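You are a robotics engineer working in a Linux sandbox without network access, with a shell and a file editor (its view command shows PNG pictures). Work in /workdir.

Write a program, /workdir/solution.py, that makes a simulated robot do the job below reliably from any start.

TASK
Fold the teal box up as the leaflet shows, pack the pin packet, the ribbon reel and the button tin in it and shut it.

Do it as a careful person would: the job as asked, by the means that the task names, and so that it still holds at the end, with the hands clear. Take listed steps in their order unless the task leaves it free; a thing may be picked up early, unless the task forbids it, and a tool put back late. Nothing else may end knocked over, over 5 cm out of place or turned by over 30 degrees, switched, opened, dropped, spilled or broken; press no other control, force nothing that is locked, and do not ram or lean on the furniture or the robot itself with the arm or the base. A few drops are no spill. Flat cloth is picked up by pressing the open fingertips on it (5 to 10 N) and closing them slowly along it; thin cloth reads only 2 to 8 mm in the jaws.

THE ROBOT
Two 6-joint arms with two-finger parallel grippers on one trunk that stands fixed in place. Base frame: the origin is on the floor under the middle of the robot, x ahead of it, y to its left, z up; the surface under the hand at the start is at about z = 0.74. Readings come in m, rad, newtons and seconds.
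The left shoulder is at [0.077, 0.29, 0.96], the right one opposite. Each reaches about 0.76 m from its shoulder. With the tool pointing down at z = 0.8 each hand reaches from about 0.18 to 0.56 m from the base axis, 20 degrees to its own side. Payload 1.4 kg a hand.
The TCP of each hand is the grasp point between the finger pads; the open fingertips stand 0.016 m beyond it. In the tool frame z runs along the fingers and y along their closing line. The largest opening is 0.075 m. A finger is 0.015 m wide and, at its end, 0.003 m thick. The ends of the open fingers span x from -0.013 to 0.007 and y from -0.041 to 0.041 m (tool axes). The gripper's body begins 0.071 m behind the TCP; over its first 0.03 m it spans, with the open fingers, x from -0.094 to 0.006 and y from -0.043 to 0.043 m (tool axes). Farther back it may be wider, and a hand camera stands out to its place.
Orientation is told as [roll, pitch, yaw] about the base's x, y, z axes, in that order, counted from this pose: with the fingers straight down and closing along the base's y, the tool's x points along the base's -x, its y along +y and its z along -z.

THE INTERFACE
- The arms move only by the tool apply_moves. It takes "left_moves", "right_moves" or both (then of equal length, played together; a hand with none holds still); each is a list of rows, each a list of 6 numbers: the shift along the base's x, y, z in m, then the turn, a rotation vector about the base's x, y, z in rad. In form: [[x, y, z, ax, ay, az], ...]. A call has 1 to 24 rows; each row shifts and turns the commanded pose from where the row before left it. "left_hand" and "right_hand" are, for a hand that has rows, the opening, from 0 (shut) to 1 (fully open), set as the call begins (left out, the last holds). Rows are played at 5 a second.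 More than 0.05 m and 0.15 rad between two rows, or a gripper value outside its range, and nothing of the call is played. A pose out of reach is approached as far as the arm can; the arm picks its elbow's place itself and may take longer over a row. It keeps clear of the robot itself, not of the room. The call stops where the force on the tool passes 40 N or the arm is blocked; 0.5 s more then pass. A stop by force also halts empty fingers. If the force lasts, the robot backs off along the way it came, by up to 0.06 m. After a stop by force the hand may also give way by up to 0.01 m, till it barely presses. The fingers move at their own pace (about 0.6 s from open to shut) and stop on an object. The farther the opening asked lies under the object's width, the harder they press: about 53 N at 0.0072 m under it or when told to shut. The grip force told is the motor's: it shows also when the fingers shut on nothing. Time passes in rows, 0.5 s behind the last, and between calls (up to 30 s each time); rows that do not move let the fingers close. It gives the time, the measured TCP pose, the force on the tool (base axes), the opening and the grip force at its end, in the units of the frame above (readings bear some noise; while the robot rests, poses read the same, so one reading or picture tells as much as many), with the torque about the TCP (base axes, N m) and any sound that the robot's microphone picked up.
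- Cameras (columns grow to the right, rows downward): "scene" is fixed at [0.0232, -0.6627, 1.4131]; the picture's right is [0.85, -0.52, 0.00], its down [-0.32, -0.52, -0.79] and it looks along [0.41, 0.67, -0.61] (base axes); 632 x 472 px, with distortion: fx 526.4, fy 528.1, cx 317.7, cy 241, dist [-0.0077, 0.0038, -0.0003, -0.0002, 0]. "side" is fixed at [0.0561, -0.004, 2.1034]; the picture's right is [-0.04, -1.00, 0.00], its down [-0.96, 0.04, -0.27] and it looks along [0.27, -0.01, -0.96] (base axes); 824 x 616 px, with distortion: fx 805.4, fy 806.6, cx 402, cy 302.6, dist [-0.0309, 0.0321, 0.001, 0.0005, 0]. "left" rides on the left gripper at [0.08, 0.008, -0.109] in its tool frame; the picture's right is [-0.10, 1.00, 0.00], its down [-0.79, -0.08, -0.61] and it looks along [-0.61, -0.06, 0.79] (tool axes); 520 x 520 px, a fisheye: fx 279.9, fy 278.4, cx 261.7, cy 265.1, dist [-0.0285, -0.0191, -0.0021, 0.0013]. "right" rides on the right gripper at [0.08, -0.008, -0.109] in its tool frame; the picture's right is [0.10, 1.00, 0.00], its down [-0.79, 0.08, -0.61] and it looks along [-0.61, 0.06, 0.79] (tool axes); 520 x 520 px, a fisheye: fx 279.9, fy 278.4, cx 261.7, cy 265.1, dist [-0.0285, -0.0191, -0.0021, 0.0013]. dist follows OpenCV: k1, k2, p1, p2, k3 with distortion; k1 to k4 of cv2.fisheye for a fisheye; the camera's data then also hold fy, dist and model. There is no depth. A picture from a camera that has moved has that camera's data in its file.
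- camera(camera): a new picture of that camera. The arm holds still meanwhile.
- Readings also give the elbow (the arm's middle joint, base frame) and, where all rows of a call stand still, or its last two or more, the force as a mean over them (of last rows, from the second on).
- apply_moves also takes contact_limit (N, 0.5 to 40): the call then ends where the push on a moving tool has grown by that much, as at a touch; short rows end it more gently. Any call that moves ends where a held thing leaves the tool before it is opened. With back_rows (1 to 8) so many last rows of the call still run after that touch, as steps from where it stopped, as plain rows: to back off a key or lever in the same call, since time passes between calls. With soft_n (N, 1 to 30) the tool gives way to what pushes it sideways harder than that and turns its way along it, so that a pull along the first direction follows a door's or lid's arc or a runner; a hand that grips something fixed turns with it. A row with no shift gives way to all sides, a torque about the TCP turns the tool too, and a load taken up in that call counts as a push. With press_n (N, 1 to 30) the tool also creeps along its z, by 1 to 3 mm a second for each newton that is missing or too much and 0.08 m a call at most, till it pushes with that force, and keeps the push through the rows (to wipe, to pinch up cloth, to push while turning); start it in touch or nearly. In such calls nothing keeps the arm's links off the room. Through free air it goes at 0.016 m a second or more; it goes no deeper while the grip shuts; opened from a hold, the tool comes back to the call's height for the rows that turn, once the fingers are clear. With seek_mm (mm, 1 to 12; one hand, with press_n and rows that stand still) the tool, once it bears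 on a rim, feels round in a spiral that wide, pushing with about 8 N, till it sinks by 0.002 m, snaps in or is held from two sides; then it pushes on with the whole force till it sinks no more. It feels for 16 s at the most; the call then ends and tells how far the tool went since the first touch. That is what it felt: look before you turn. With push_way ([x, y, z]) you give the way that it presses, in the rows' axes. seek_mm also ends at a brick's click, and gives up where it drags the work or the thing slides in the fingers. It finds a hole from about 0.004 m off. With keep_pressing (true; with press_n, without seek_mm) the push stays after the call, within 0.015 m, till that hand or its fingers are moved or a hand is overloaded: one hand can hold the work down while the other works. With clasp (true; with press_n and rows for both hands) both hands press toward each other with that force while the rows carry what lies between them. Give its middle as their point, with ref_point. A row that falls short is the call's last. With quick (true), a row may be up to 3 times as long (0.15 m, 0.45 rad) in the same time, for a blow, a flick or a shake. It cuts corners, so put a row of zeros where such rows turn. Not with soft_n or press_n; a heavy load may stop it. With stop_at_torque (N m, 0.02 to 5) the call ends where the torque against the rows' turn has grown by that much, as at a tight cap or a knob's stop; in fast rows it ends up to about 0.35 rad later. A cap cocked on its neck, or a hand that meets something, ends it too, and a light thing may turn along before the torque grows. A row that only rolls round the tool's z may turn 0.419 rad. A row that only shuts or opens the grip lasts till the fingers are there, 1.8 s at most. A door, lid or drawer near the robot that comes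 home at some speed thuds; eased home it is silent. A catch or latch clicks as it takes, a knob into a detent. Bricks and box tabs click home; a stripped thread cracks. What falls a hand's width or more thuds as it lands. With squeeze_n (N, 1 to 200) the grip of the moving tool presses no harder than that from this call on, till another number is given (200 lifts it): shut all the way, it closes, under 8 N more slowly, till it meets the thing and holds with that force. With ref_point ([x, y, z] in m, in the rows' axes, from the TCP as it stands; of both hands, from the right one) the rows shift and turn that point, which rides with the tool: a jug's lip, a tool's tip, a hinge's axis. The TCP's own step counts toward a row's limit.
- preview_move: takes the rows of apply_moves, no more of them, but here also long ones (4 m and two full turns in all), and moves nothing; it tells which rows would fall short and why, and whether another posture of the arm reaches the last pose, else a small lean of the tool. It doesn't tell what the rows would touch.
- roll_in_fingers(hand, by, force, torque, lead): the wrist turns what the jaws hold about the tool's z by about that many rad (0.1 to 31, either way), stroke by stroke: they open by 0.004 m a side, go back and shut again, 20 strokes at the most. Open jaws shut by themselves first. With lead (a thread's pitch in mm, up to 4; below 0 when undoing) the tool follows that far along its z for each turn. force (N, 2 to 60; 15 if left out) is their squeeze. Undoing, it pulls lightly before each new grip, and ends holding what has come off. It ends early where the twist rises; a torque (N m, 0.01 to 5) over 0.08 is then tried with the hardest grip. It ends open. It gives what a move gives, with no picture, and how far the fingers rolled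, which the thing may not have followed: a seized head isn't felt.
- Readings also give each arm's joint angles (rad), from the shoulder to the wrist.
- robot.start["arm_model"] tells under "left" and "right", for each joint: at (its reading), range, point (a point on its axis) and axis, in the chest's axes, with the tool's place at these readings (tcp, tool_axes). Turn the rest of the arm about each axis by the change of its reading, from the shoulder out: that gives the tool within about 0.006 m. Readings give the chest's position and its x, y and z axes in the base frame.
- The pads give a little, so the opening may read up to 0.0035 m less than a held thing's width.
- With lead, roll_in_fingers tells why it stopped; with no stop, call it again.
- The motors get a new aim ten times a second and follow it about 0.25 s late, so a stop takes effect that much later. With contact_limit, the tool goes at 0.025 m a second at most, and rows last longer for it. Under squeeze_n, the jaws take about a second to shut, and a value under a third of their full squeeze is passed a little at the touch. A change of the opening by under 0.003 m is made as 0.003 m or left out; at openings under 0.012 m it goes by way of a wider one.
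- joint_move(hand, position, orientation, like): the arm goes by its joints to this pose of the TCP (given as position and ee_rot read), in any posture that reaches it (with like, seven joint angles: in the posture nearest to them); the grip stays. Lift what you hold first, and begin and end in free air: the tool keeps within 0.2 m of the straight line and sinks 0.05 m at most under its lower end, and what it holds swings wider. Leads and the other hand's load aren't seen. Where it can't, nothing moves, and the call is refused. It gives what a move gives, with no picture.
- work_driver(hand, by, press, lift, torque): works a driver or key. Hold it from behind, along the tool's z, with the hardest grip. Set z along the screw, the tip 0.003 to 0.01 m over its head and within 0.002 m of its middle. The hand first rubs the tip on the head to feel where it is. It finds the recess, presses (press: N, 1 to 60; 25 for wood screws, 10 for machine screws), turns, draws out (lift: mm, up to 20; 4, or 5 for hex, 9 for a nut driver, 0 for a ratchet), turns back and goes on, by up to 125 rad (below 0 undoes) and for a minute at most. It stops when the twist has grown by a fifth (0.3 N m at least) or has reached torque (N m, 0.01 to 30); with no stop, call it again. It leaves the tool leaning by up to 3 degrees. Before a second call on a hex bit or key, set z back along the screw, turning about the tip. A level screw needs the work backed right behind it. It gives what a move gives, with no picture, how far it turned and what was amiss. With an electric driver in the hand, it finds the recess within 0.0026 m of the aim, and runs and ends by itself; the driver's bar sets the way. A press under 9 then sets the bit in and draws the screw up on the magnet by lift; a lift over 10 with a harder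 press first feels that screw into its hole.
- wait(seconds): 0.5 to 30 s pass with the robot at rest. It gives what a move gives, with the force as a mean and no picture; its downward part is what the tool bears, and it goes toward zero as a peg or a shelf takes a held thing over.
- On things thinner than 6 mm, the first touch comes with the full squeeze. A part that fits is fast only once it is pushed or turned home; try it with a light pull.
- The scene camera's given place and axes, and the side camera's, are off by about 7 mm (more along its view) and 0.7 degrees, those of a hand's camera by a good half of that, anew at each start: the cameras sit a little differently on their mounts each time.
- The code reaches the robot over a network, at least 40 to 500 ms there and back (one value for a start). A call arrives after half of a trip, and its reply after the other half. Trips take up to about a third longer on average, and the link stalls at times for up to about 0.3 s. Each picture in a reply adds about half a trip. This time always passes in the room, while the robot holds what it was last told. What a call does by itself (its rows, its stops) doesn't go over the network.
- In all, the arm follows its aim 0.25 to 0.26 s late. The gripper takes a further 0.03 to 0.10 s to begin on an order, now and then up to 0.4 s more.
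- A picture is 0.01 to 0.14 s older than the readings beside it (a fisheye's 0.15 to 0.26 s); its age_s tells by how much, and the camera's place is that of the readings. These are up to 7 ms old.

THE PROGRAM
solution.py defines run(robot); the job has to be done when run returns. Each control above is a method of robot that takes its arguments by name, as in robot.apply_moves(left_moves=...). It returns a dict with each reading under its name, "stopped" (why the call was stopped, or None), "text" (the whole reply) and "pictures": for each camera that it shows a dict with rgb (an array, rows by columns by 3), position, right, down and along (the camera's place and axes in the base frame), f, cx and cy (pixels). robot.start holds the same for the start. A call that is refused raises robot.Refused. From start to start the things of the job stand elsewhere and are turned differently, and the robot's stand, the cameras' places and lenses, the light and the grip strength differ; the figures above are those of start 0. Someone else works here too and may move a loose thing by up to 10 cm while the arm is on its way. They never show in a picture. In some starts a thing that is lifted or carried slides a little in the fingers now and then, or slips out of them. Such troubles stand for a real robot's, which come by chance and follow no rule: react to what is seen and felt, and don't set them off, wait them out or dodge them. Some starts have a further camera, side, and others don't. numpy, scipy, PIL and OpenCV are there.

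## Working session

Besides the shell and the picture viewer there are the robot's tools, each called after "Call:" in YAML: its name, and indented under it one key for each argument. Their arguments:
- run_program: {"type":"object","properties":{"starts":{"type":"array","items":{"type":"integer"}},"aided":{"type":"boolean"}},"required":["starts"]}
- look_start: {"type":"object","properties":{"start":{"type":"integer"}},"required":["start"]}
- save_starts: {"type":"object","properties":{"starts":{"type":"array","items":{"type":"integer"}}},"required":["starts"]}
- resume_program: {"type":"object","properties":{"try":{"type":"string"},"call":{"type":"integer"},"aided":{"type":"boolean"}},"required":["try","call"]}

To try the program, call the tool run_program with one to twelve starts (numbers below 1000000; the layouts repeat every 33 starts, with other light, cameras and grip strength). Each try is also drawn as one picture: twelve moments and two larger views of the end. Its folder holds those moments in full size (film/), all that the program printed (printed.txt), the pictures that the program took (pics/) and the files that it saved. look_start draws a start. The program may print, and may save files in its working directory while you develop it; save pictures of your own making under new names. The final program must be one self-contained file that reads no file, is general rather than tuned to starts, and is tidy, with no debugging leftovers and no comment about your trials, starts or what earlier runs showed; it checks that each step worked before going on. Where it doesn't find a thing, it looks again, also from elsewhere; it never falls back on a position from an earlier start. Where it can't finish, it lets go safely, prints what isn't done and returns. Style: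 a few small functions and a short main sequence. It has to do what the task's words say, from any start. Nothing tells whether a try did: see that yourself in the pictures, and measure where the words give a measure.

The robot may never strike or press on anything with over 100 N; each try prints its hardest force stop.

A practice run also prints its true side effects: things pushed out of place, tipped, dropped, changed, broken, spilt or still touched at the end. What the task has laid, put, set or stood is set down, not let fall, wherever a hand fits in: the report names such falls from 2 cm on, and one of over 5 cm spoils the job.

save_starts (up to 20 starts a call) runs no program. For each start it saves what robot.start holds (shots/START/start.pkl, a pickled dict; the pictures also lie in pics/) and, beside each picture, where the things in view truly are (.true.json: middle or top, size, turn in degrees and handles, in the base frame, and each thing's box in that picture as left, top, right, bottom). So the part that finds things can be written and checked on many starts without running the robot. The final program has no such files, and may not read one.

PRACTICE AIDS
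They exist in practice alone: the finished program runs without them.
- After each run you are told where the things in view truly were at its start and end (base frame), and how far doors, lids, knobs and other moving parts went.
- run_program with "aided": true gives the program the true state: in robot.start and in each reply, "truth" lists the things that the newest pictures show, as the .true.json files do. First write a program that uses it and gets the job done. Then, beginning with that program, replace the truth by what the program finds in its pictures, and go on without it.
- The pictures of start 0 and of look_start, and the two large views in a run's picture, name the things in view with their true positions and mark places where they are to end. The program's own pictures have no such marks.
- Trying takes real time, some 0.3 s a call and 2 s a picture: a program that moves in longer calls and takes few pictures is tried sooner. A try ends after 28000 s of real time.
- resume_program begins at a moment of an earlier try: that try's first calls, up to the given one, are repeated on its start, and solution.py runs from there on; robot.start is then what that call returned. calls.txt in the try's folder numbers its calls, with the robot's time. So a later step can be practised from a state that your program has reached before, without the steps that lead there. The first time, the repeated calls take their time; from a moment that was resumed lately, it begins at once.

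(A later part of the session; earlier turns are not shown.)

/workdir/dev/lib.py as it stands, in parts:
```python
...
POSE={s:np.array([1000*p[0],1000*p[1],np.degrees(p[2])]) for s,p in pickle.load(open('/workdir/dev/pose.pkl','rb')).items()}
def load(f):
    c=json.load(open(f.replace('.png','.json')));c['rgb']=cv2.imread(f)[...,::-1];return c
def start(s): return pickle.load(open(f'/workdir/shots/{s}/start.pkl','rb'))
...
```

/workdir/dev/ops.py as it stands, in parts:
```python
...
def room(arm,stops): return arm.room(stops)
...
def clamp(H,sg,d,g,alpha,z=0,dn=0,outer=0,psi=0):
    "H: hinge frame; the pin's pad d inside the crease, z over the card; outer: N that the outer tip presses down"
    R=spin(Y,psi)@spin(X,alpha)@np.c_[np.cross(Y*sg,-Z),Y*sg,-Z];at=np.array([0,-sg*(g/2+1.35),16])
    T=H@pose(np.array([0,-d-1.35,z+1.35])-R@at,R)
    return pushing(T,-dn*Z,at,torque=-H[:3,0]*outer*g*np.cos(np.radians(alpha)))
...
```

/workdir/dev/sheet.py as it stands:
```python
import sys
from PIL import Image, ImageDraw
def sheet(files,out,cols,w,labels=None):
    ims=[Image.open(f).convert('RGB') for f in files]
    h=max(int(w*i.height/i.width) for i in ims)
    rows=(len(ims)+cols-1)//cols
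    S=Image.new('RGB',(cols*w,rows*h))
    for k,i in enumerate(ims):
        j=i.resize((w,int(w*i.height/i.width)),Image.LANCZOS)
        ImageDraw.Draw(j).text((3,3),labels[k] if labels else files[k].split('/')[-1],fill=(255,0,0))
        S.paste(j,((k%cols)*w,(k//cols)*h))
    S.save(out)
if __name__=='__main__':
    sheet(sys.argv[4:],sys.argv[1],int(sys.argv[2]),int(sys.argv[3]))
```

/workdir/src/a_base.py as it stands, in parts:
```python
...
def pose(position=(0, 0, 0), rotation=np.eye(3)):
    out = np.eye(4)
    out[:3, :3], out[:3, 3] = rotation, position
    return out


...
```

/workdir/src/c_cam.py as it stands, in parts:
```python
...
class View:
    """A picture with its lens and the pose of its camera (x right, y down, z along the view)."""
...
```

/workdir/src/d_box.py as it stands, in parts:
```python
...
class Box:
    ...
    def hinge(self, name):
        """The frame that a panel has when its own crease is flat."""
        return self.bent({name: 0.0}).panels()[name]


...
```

View /workdir/start0/pics/000_scene.png

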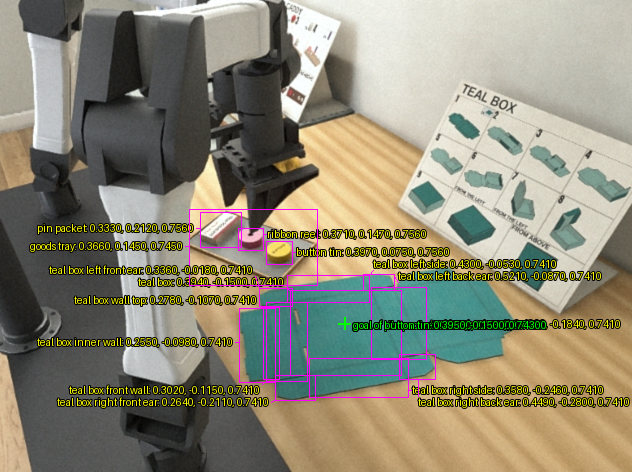

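View /workdir/start0/pics/000_side.png

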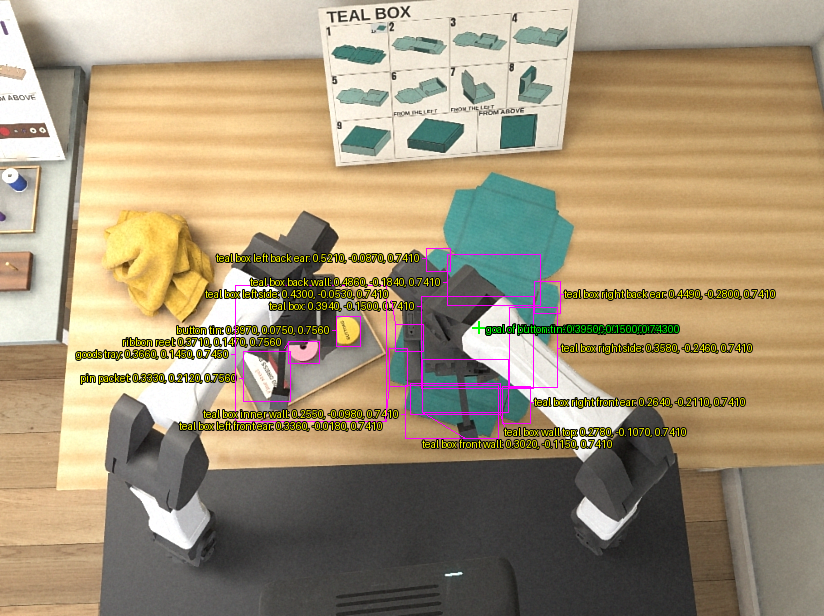

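```bash
cd /workdir; cat > dev/sidefirst.py <<'E'
from ops import *
st=start(0);arms={h:Arm(h,st) for h in HANDS}
def best(arm,box,n):
    w=OUTLINES[n][:,1].max();out=[]
    for al in (0,-20,20,-40,40):
        H=box.hinge(n)@pose(al*X)
        for s in (1,-1):
            out.append((round(arm.room([clamp(H,s,d,75,a) for a in (0,31) for d in (28,48)]+[clamp(H,s,25,75,0,70)]),2),al,s))
    return max(out,key=lambda o:min(o[0],0.2)-abs(o[1])/1000)
for s in range(33):
    b=Box(POSE[s]);print(s,POSE[s],*[f'{h[0]}{n[0]}:{best(arms[h],b,n)}' for h in ('right','left') for n in('right side','left side')])
for p in [(372,-350,-17),(385,-310,-60),(390,-350,-17),(400,-350,-17)]:
    print(p,[ (n,best(arms['right'],Box(p),n)) for n in ('right side','left side','left wing','right wing','flap','rim','front')])
E
cd dev; python3 sidefirst.py | sed 's/np.float64//g'; ls ../runs/064_start26/pics ../runs/062_start26/pics ../runs/054_start26/pics ../runs/059*/pics ../runs/06[01]*/pics | head -120
```

```text
0 [ 393.8 -149.5 -110.4] rr:((0.36), 0, -1) rl:((0.46), 0, 1) lr:((-0.51), 40, 1) ll:((-0.62), 0, -1)
1 [ 383.9  -97.1 -162.8] rr:((0.25), 0, -1) rl:((0.35), 0, 1) lr:((-0.2), 40, -1) ll:((-0.56), -40, 1)
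2 [ 408.9 -319.5 -157.3] rr:((0.34), 0, -1) rl:((0.5), 0, 1) lr:((-1.82), 40, 1) ll:((-2.11), -40, -1)
3 [ 320.6  -55.2 -145.3] rr:((0.08), -40, -1) rl:((0.41), 0, 1) lr:((0.0), -20, -1) ll:((0.32), 0, 1)
4 [326.8 -17.  176. ] rr:((-0.09), 0, 1) rl:((0.38), 0, -1) lr:((-0.13), 0, -1) ll:((0.3), -20, 1)
5 [ 445.6 -124.3 -152.5] rr:((0.05), 0, 1) rl:((0.06), 0, -1) lr:((-0.98), 0, 1) ll:((-0.82), 0, -1)
6 [ 363.5  -98.9 -132.8] rr:((0.21), 0, -1) rl:((0.45), 0, 1) lr:((-0.11), 40, -1) ll:((0.18), -40, 1)
7 [ 490.9 -203.9 -110.3] rr:((0.2), 20, -1) rl:((0.29), -40, 1) lr:((-2.12), 40, 1) ll:((-1.66), -40, -1)
8 [ 408.8 -144.8  -89.3] rr:((0.48), 0, -1) rl:((0.46), 0, 1) lr:((-1.29), 40, 1) ll:((-0.72), -40, -1)
9 [ 437.  -236.4 -100.6] rr:((0.51), 0, -1) rl:((0.47), 0, 1) lr:((-2.62), 40, 1) ll:((-2.04), -40, -1)
10 [ 398.   -85.5 -161.1] rr:((0.18), 0, -1) rl:((0.37), 0, 1) lr:((-0.2), 40, -1) ll:((-0.57), -40, 1)
11 [ 444.2 -251.8  176.6] rr:((0.22), 0, -1) rl:((0.42), 0, 1) lr:((-2.14), 40, 1) ll:((-2.68), -40, -1)
12 [ 448.5 -177.  -170.8] rr:((0.14), 0, -1) rl:((0.31), 0, 1) lr:((-0.85), 40, 1) ll:((-1.3), -40, -1)
13 [ 429.6 -196.9 -156.2] rr:((0.22), 0, 1) rl:((0.38), 0, 1) lr:((-1.0), 20, 1) ll:((-0.84), -40, -1)
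14 [ 460.8 -164.3 -135.2] rr:((0.15), 40, 1) rl:((0.2), -20, -1) lr:((-1.05), 0, 1) ll:((-1.03), 0, -1)
15 [ 415.8 -252.  -115.1] rr:((0.47), 0, -1) rl:((0.51), 0, 1) lr:((-2.12), 40, 1) ll:((-1.64), -40, -1)
16 [ 433.6 -271.6 -168.3] rr:((0.25), 0, 1) rl:((0.42), 0, 1) lr:((-1.76), 40, 1) ll:((-2.17), -40, -1)
17 [ 517.4 -194.5  162.9] rr:((0.04), -40, -1) rl:((-0.01), 40, 1) lr:((-2.94), 40, 1) ll:((-3.63), -40, -1)
18 [ 439.2 -100.4  -82.6] rr:((0.32), 0, -1) rl:((0.21), 0, 1) lr:((-1.11), 40, 1) ll:((-0.53), -40, -1)
19 [ 329.9 -126.7  171.9] rr:((-0.06), 0, 1) rl:((0.54), 0, -1) lr:((-0.34), 40, -1) ll:((-0.22), -40, -1)
20 [ 442.8 -150.4  176.9] rr:((0.19), -40, -1) rl:((0.19), 0, 1) lr:((-0.87), 40, 1) ll:((-1.4), -40, -1)
21 [ 383.9 -256.3 -112.1] rr:((0.43), 0, -1) rl:((0.6), 0, 1) lr:((-2.12), 40, 1) ll:((-1.6), -40, -1)
22 [ 414.8 -106.5 -100.9] rr:((0.25), 0, -1) rl:((0.3), 0, 1) lr:((-0.36), 40, 1) ll:((-0.47), -40, -1)
23 [ 400.8  -86.8 -178.2] rr:((0.19), -20, 1) rl:((0.24), 0, -1) lr:((-0.44), 40, 1) ll:((-0.24), -40, -1)
24 [ 421.1  -31.4 -114.6] rr:((0.07), 40, 1) rl:((0.19), -40, -1) lr:((-0.12), 40, -1) ll:((0.19), -40, 1)
25 [ 494.3 -261.2 -171.6] rr:((-0.01), 0, 1) rl:((-0.12), 0, -1) lr:((-2.54), 40, 1) ll:((-3.02), -40, -1)
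26 [ 429.2 -182.3  -86.7] rr:((0.56), 0, -1) rl:((0.47), 0, 1) lr:((-2.17), 40, 1) ll:((-1.54), -40, -1)
27 [ 443.3 -191.   179.7] rr:((0.2), 0, -1) rl:((0.33), 0, 1) lr:((-1.25), 40, 1) ll:((-1.76), -40, -1)
28 [ 460.3 -142.8  -93.6] rr:((0.26), 0, -1) rl:((0.31), -20, 1) lr:((-1.54), 40, 1) ll:((-0.99), -40, -1)
29 [ 435.1 -153.4 -121.6] rr:((0.22), 20, -1) rl:((0.26), 0, 1) lr:((-0.73), 20, 1) ll:((-0.9), 0, -1)
30 [ 408.1  -22.7 -117.3] rr:((0.06), 0, 1) rl:((0.18), -40, -1) lr:((0.16), 40, -1) ll:((0.21), -20, 1)
31 [ 437.4 -122.3 -164.2] rr:((0.1), 0, -1) rl:((0.24), 0, 1) lr:((-0.76), 0, 1) ll:((-0.54), -40, -1)
32 [ 392.5 -139.5 -171.1] rr:((0.25), 0, 1) rl:((0.32), 0, 1) lr:((-0.72), 0, 1) ll:((-0.51), -20, -1)
(372, -350, -17) [('right side', ((0.49), 0, 1)), ('left side', ((0.27), 0, 1)), ('left wing', ((0.21), 0, 1)), ('right wing', ((0.35), 0, -1)), ('flap', ((0.4), 0, 1)), ('rim', ((0.32), 0, -1)), ('front', ((0.39), 0, -1))]
(385, -310, -60) [('right side', ((0.61), 0, -1)), ('left side', ((0.39), 0, 1)), ('left wing', ((0.03), -40, 1)), ('right wing', ((-0.26), 40, -1)), ('flap', ((-0.57), -40, -1)), ('rim', ((0.21), -20, -1)), ('front', ((0.4), 0, -1))]
(390, -350, -17) [('right side', ((0.47), 0, 1)), ('left side', ((0.36), 0, 1)), ('left wing', ((0.21), -40, 1)), ('right wing', ((0.23), 0, -1)), ('flap', ((0.32), 0, 1)), ('rim', ((0.44), 0, -1)), ('front', ((0.51), 0, -1))]
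(400, -350, -17) [('right side', ((0.47), 0, 1)), ('left side', ((0.33), 0, 1)), ('left wing', ((0.17), -40, 1)), ('right wing', ((0.24), 20, -1)), ('flap', ((0.27), 0, 1)), ('rim', ((0.5), 0, -1)), ('front', ((0.58), 0, -1))]
../runs/054_start26/pics:
361_left.json
361_left.png
367_right.json
367_right.png
377_side.json
377_side.png
383_right.json
383_right.png
386_side.json
386_side.png
388_side.json
388_side.png
390_side.json
390_side.png
392_side.json
392_side.png
394_side.json
394_side.png
396_side.json
396_side.png
401_side.json
401_side.png
403_side.json
403_side.png
405_side.json
405_side.png
407_side.json
407_side.png
409_side.json
409_side.png
411_side.json
411_side.png
413_side.json
413_side.png
415_side.json
415_side.png
417_right.json
417_right.png
419_side.json
419_side.png

../runs/059_start26/pics:
126_right.json
126_right.png
138_side.json
138_side.png
150_side.json
150_side.png
164_side.json
164_side.png
176_side.json
176_side.png
187_side.json
187_side.png
198_side.json
198_side.png

../runs/060_start26/pics:
126_right.json
126_right.png
138_side.json
138_side.png
151_side.json
151_side.png
164_side.json
164_side.png
173_side.json
173_side.png
183_side.json
183_side.png
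192_side.json
192_side.png
203_side.json
203_side.png

../runs/061_start26/pics:
126_right.json
126_right.png

../runs/062_start26/pics:
126_right.json
126_right.png
136_side.json
136_side.png
144_side.json
144_side.png
151_side.json
151_side.png
159_side.json
159_side.png
167_side.json
167_side.png
175_side.json
175_side.png
182_side.json
182_side.png
190_side.json
190_side.png

../runs/064_start26/pics:
199_right.json
199_right.png
209_side.json
209_side.png
216_side.json
216_side.png
223_right.json
223_right.png
225_side.json
225_side.png
227_side.json
227_side.png
229_side.json
229_side.png
231_side.json
231_side.png
233_side.json
233_side.png
235_side.json
```

```bash
cd /workdir; python3 dev/sheet.py view/s1.png 3 520 runs/062_start26/pics/126_right.png runs/064_start26/pics/199_right.png runs/064_start26/pics/223_right.png runs/054_start26/pics/367_right.png runs/054_start26/pics/383_right.png runs/054_start26/pics/417_right.png; ls runs/062_start26 runs/066_start26/pics; tail -5 runs/066_start26/calls.txt | cut -c1-200
```

```text
runs/062_start26:
calls.txt
film
film.png
pics
printed.txt
rim.pkl
solution.py

runs/066_start26/pics:
224_right.json
224_right.png
226_side.json
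226_side.png
228_side.json
228_side.png
230_side.json
230_side.png
232_side.json
232_side.png
234_side.json
234_side.png
236_side.json
236_side.png
238_side.json
238_side.png
240_side.json
240_side.png
243_side.json
243_side.png
246_side.json
246_side.png
201 522.4 s apply_moves
202 522.7 s camera
203 524.5 s apply_moves
204 526.6 s apply_moves
205 526.9 s camera
```

View /workdir/view/s1.png

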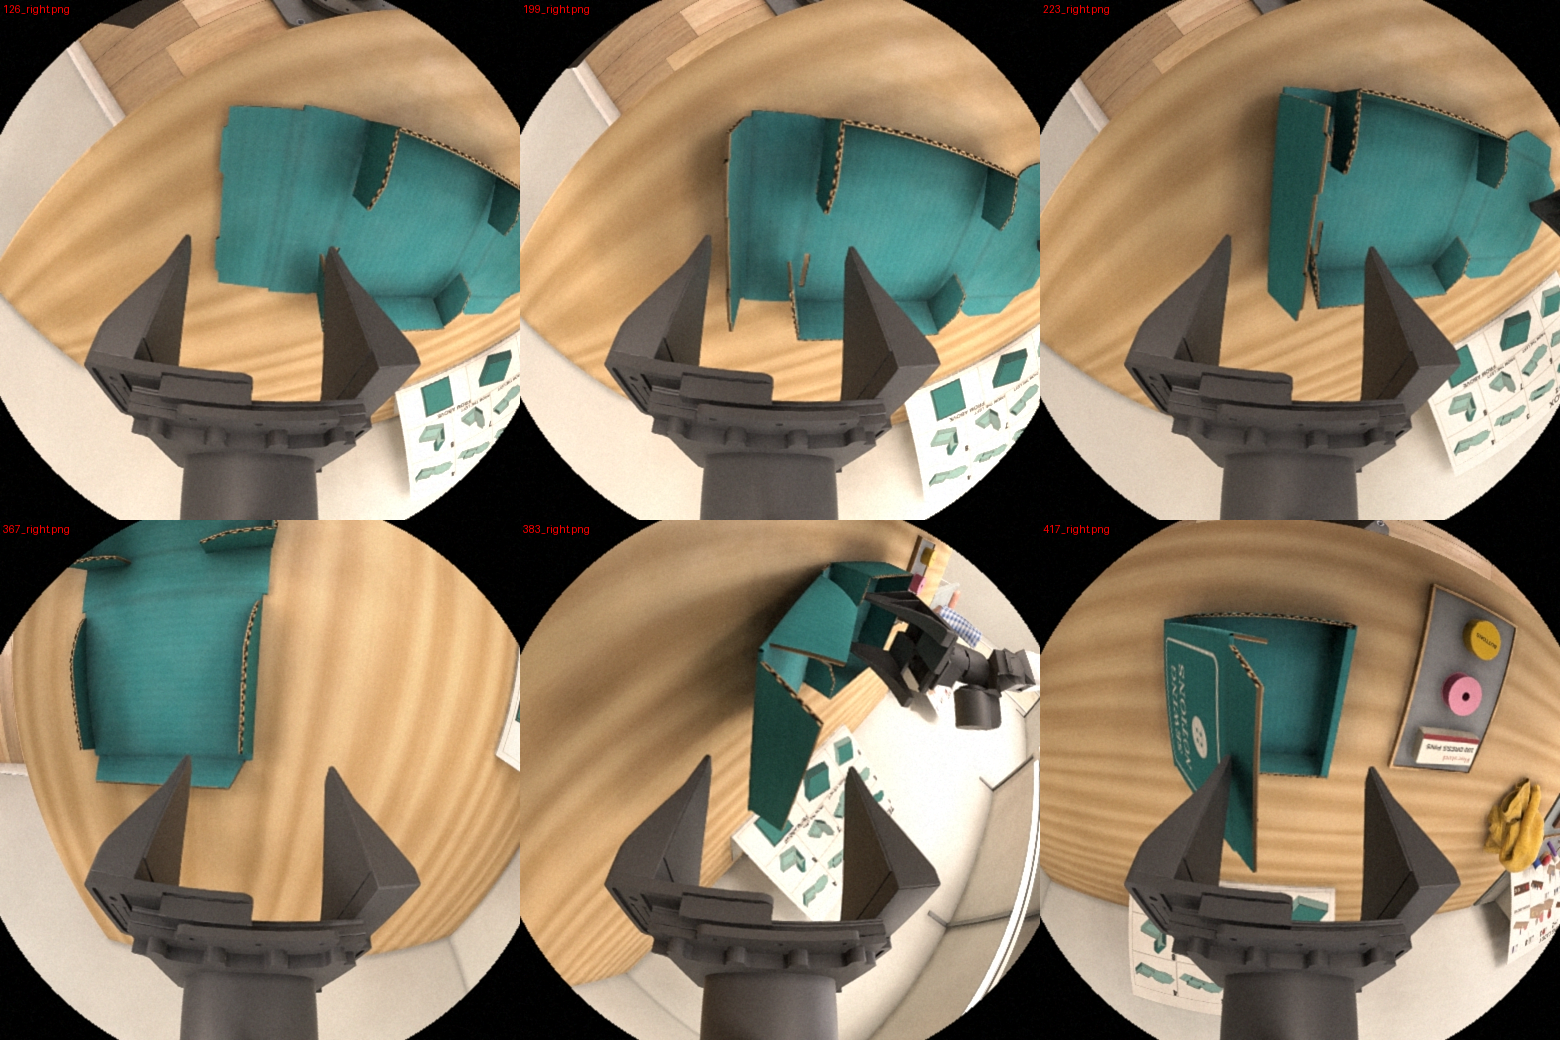

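```bash
cd /workdir; ls shots/0 shots/0/pics; python3 - <<'E'
import json,glob
for s in range(33):
    T=json.load(open(glob.glob(f'/workdir/shots/{s}/**/*side.true.json',recursive=True)[0]))
    T=T['things'] if isinstance(T,dict) else T
    if s==0:
        print([t['name'] for t in T]); print(T[0]); print([t for t in T if 'packet' in t['name']])
E
python3 dev/sheet.py view/s1.png 7 230 $(for s in $(seq 0 32); do ls shots/$s/pics/*left.png; done)
```

```text
shots/0:
pics
start.pkl

shots/0/pics:
000_left.json
000_left.png
000_left.true.json
000_right.json
000_right.png
000_right.true.json
000_scene.json
000_scene.png
000_scene.true.json
000_side.json
000_side.png
000_side.true.json
['teal box', 'pin packet', 'teal box inside', 'ribbon reel', 'button tin', 'goods tray', 'teal box inner wall', 'teal box wall top', 'teal box front wall', 'teal box left front ear', 'teal box right front ear', 'teal box left side', 'teal box right side', 'teal box back wall', 'teal box left back ear', 'teal box right back ear']
{'name': 'teal box', 'centre': [0.394, -0.15, 0.741], 'size': [0.163, 0.153, 0.003], 'yaw': -110.0, 'tilt': 0, 'foot_top_z': [0.74, 0.743], 'box': [421, 296, 533, 388]}
[{'name': 'pin packet', 'centre': [0.333, 0.212, 0.756], 'size': [0.09, 0.042, 0.02], 'yaw': 30.0, 'tilt': 0, 'foot_top_z': [0.746, 0.766], 'box': [243, 351, 290, 401]}]
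```

View /workdir/view/s1.png

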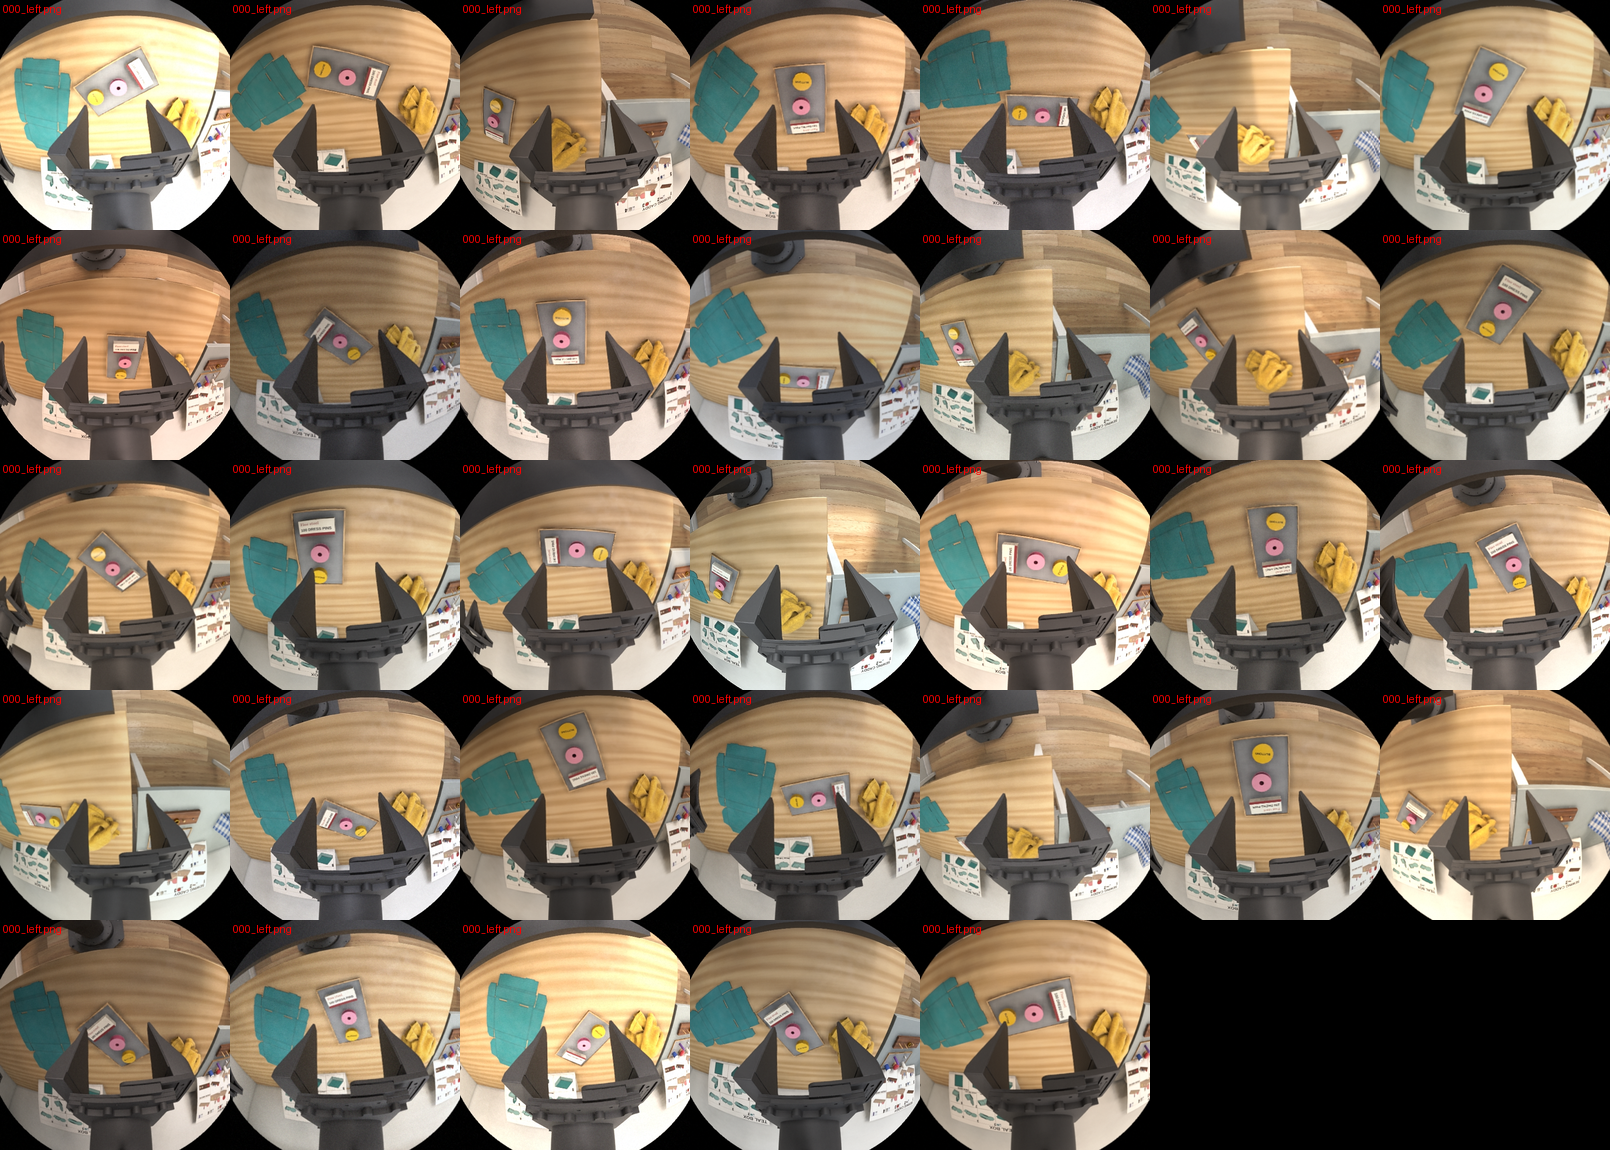

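```bash
cd /workdir/dev; python3 - <<'E'
from lib import *
tr=pickle.load(open('trays.pkl','rb'));print(tr[0])
for s in range(33):
    st=start(s);o=[]
    for h in HANDS:
        v=View(st['pictures'][h]);f=v.colour[455:500,225:295].reshape(-1,3);fm=np.median(f,0)
        t=v.teal;lit=v.colour.sum(-1)>60
        o.append(f"{h[0]} fing {fm.round()} t{np.median(t[455:500,225:295]):.2f} box {np.percentile(t[t>0.3],[10,50]).round(2)*100 if (t>.3).sum()>99 else ''} tab {np.percentile(t[60:230,100:420][t[60:230,100:420]<0.2],[10,50,80]).round(2)*100}")
    print(s,*o)
E
```

```text
{'pin packet': (array([333., 212., 756.]), 30.0), 'ribbon reel': (array([371., 147., 756.]), -153.0), 'button tin': (array([397.,  75., 756.]), 19.0), 'goods tray': (array([366., 145., 745.]), 27.0)}
0 l fing [83. 83. 86.] t0.01 box [31. 33.] tab [-26.  -9.  -4.] r fing [84. 84. 87.] t0.01 box [32. 34.] tab [-25. -22.  -3.]
1 l fing [67. 62. 60.] t-0.06 box [30. 32.] tab [-31. -27. -10.] r fing [89. 85. 82.] t-0.04 box [31. 33.] tab [-29. -26. -23.]
2 l fing [97. 87. 81.] t-0.09 box [30. 32.] tab [-30. -26. -24.] r fing [108. 102. 100.] t-0.04 box [33. 35.] tab [-25. -21. -19.]
3 l fing [85. 77. 75.] t-0.07 box [31. 32.] tab [-30. -26. -23.] r fing [90. 85. 82.] t-0.04 box [32. 34.] tab [-27. -23.  -8.]
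4 l fing [71. 68. 71.] t-0.01 box [31. 33.] tab [-28. -25. -23.] r fing [94. 94. 98.] t0.01 box [32. 34.] tab [-26. -23. -17.]
5 l fing [110. 102.  95.] t-0.06 box [32. 35.] tab [-27. -22. -19.] r fing [90. 81. 76.] t-0.09 box [31. 33.] tab [-30. -26. -22.]
6 l fing [63. 61. 59.] t-0.03 box [33. 36.] tab [-25. -20. -15.] r fing [57. 54. 52.] t-0.04 box [32. 34.] tab [-27. -24. -22.]
7 l fing [91. 80. 77.] t-0.09 box [30. 30.] tab [-36. -32. -30.] r fing [96. 89. 88.] t-0.05 box [30. 32.] tab [-32. -28. -26.]
8 l fing [59. 58. 61.] t0.01 box [32. 35.] tab [-26. -23. -21.] r fing [72. 70. 73.] t-0.01 box [31. 34.] tab [-28. -25. -23.]
9 l fing [102.  92.  89.] t-0.07 box [31. 33.] tab [-29. -25. -23.] r fing [91. 89. 88.] t-0.02 box [34. 36.] tab [-25. -22. -20.]
10 l fing [56. 58. 64.] t0.04 box [35. 37.] tab [-21. -18. -15.] r fing [91. 91. 96.] t0.01 box [32. 35.] tab [-26. -22. -17.]
11 l fing [76. 76. 76.] t-0.00 box [32. 35.] tab [-24. -21. -18.] r fing [92. 85. 84.] t-0.05 box [31. 32.] tab [-30. -26.  -6.]
12 l fing [102.  93.  87.] t-0.08 box [31. 33.] tab [-29. -25. -23.] r fing [56. 52. 49.] t-0.06 box [32. 34.] tab [-28. -24. -22.]
13 l fing [80. 79. 80.] t-0.00 box [31. 33.] tab [-29. -24.  -8.] r fing [87. 87. 91.] t0.02 box [32. 35.] tab [-26. -23. -21.]
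14 l fing [81. 73. 67.] t-0.09 box [31. 33.] tab [-29. -25. -23.] r fing [80. 72. 66.] t-0.09 box [31. 32.] tab [-31. -28. -26.]
15 l fing [57. 57. 57.] t-0.01 box [33. 36.] tab [-24. -19.  -6.] r fing [71. 70. 70.] t-0.01 box [33. 35.] tab [-26. -23. -20.]
16 l fing [82. 75. 71.] t-0.07 box [32. 34.] tab [-27. -22.  -8.] r fing [81. 80. 78.] t-0.02 box [35. 38.] tab [-22. -19. -18.]
17 l fing [88. 90. 92.] t0.02 box [32. 37.] tab [-21. -17. -15.] r fing [89. 85. 83.] t-0.03 box [32. 35.] tab [-27. -23. -21.]
18 l fing [78. 70. 67.] t-0.08 box [30. 32.] tab [-30. -26. -20.] r fing [92. 88. 87.] t-0.03 box [32. 34.] tab [-27. -24. -22.]
19 l fing [80. 76. 73.] t-0.04 box [32. 34.] tab [-27. -23. -17.] r fing [97. 92. 88.] t-0.04 box [32. 34.] tab [-27. -24. -21.]
20 l fing [101.  92.  87.] t-0.07 box [32. 34.] tab [-27. -22. -12.] r fing [115. 102.  95.] t-0.10 box [31. 32.] tab [-32. -27. -12.]
21 l fing [66. 66. 66.] t0.00 box [32. 35.] tab [-24. -21. -17.] r fing [86. 82. 81.] t-0.03 box [31. 33.] tab [-27. -21. -14.]
22 l fing [76. 75. 80.] t0.01 box [33. 35.] tab [-24. -21. -20.] r fing [ 97.  97. 102.] t0.01 box [32. 35.] tab [-26. -22.  -5.]
23 l fing [56. 53. 51.] t-0.04 box [30. 32.] tab [-30. -25.  -7.] r fing [70. 69. 69.] t-0.00 box [32. 35.] tab [-27. -23. -22.]
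24 l fing [58. 56. 55.] t-0.03 box [33. 36.] tab [-24. -20. -18.] r fing [70. 65. 62.] t-0.06 box [32. 34.] tab [-28. -24. -22.]
25 l fing [97. 94. 94.] t-0.02 box [32. 34.] tab [-25. -21. -18.] r fing [91. 87. 87.] t-0.03 box [32. 34.] tab [-27. -24. -21.]
26 l fing [77. 73. 71.] t-0.04 box [32. 35.] tab [-26. -21.  -7.] r fing [96. 88. 84.] t-0.07 box [31. 33.] tab [-30. -26. -24.]
27 l fing [101.  92.  83.] t-0.09 box [30. 31.] tab [-31. -28. -26.] r fing [100.  88.  80.] t-0.11 box [30. 32.] tab [-32. -29. -27.]
28 l fing [63. 59. 57.] t-0.05 box [32. 35.] tab [-27. -24. -22.] r fing [74. 69. 67.] t-0.05 box [32. 35.] tab [-29. -25. -23.]
29 l fing [61. 58. 57.] t-0.03 box [33. 36.] tab [-23. -19. -15.] r fing [71. 67. 64.] t-0.06 box [31. 34.] tab [-28. -24. -21.]
30 l fing [85. 81. 79.] t-0.04 box [31. 33.] tab [-27. -18. -12.] r fing [79. 79. 80.] t0.01 box [34. 36.] tab [-24. -21. -19.]
31 l fing [57. 56. 56.] t-0.01 box [35. 37.] tab [-22. -19. -17.] r fing [81. 79. 79.] t-0.01 box [34. 37.] tab [-23. -20. -17.]
32 l fing [54. 50. 47.] t-0.06 box [31. 32.] tab [-29. -24. -11.] r fing [76. 70. 66.] t-0.07 box [30. 32.] tab [-31. -27. -25.]
```

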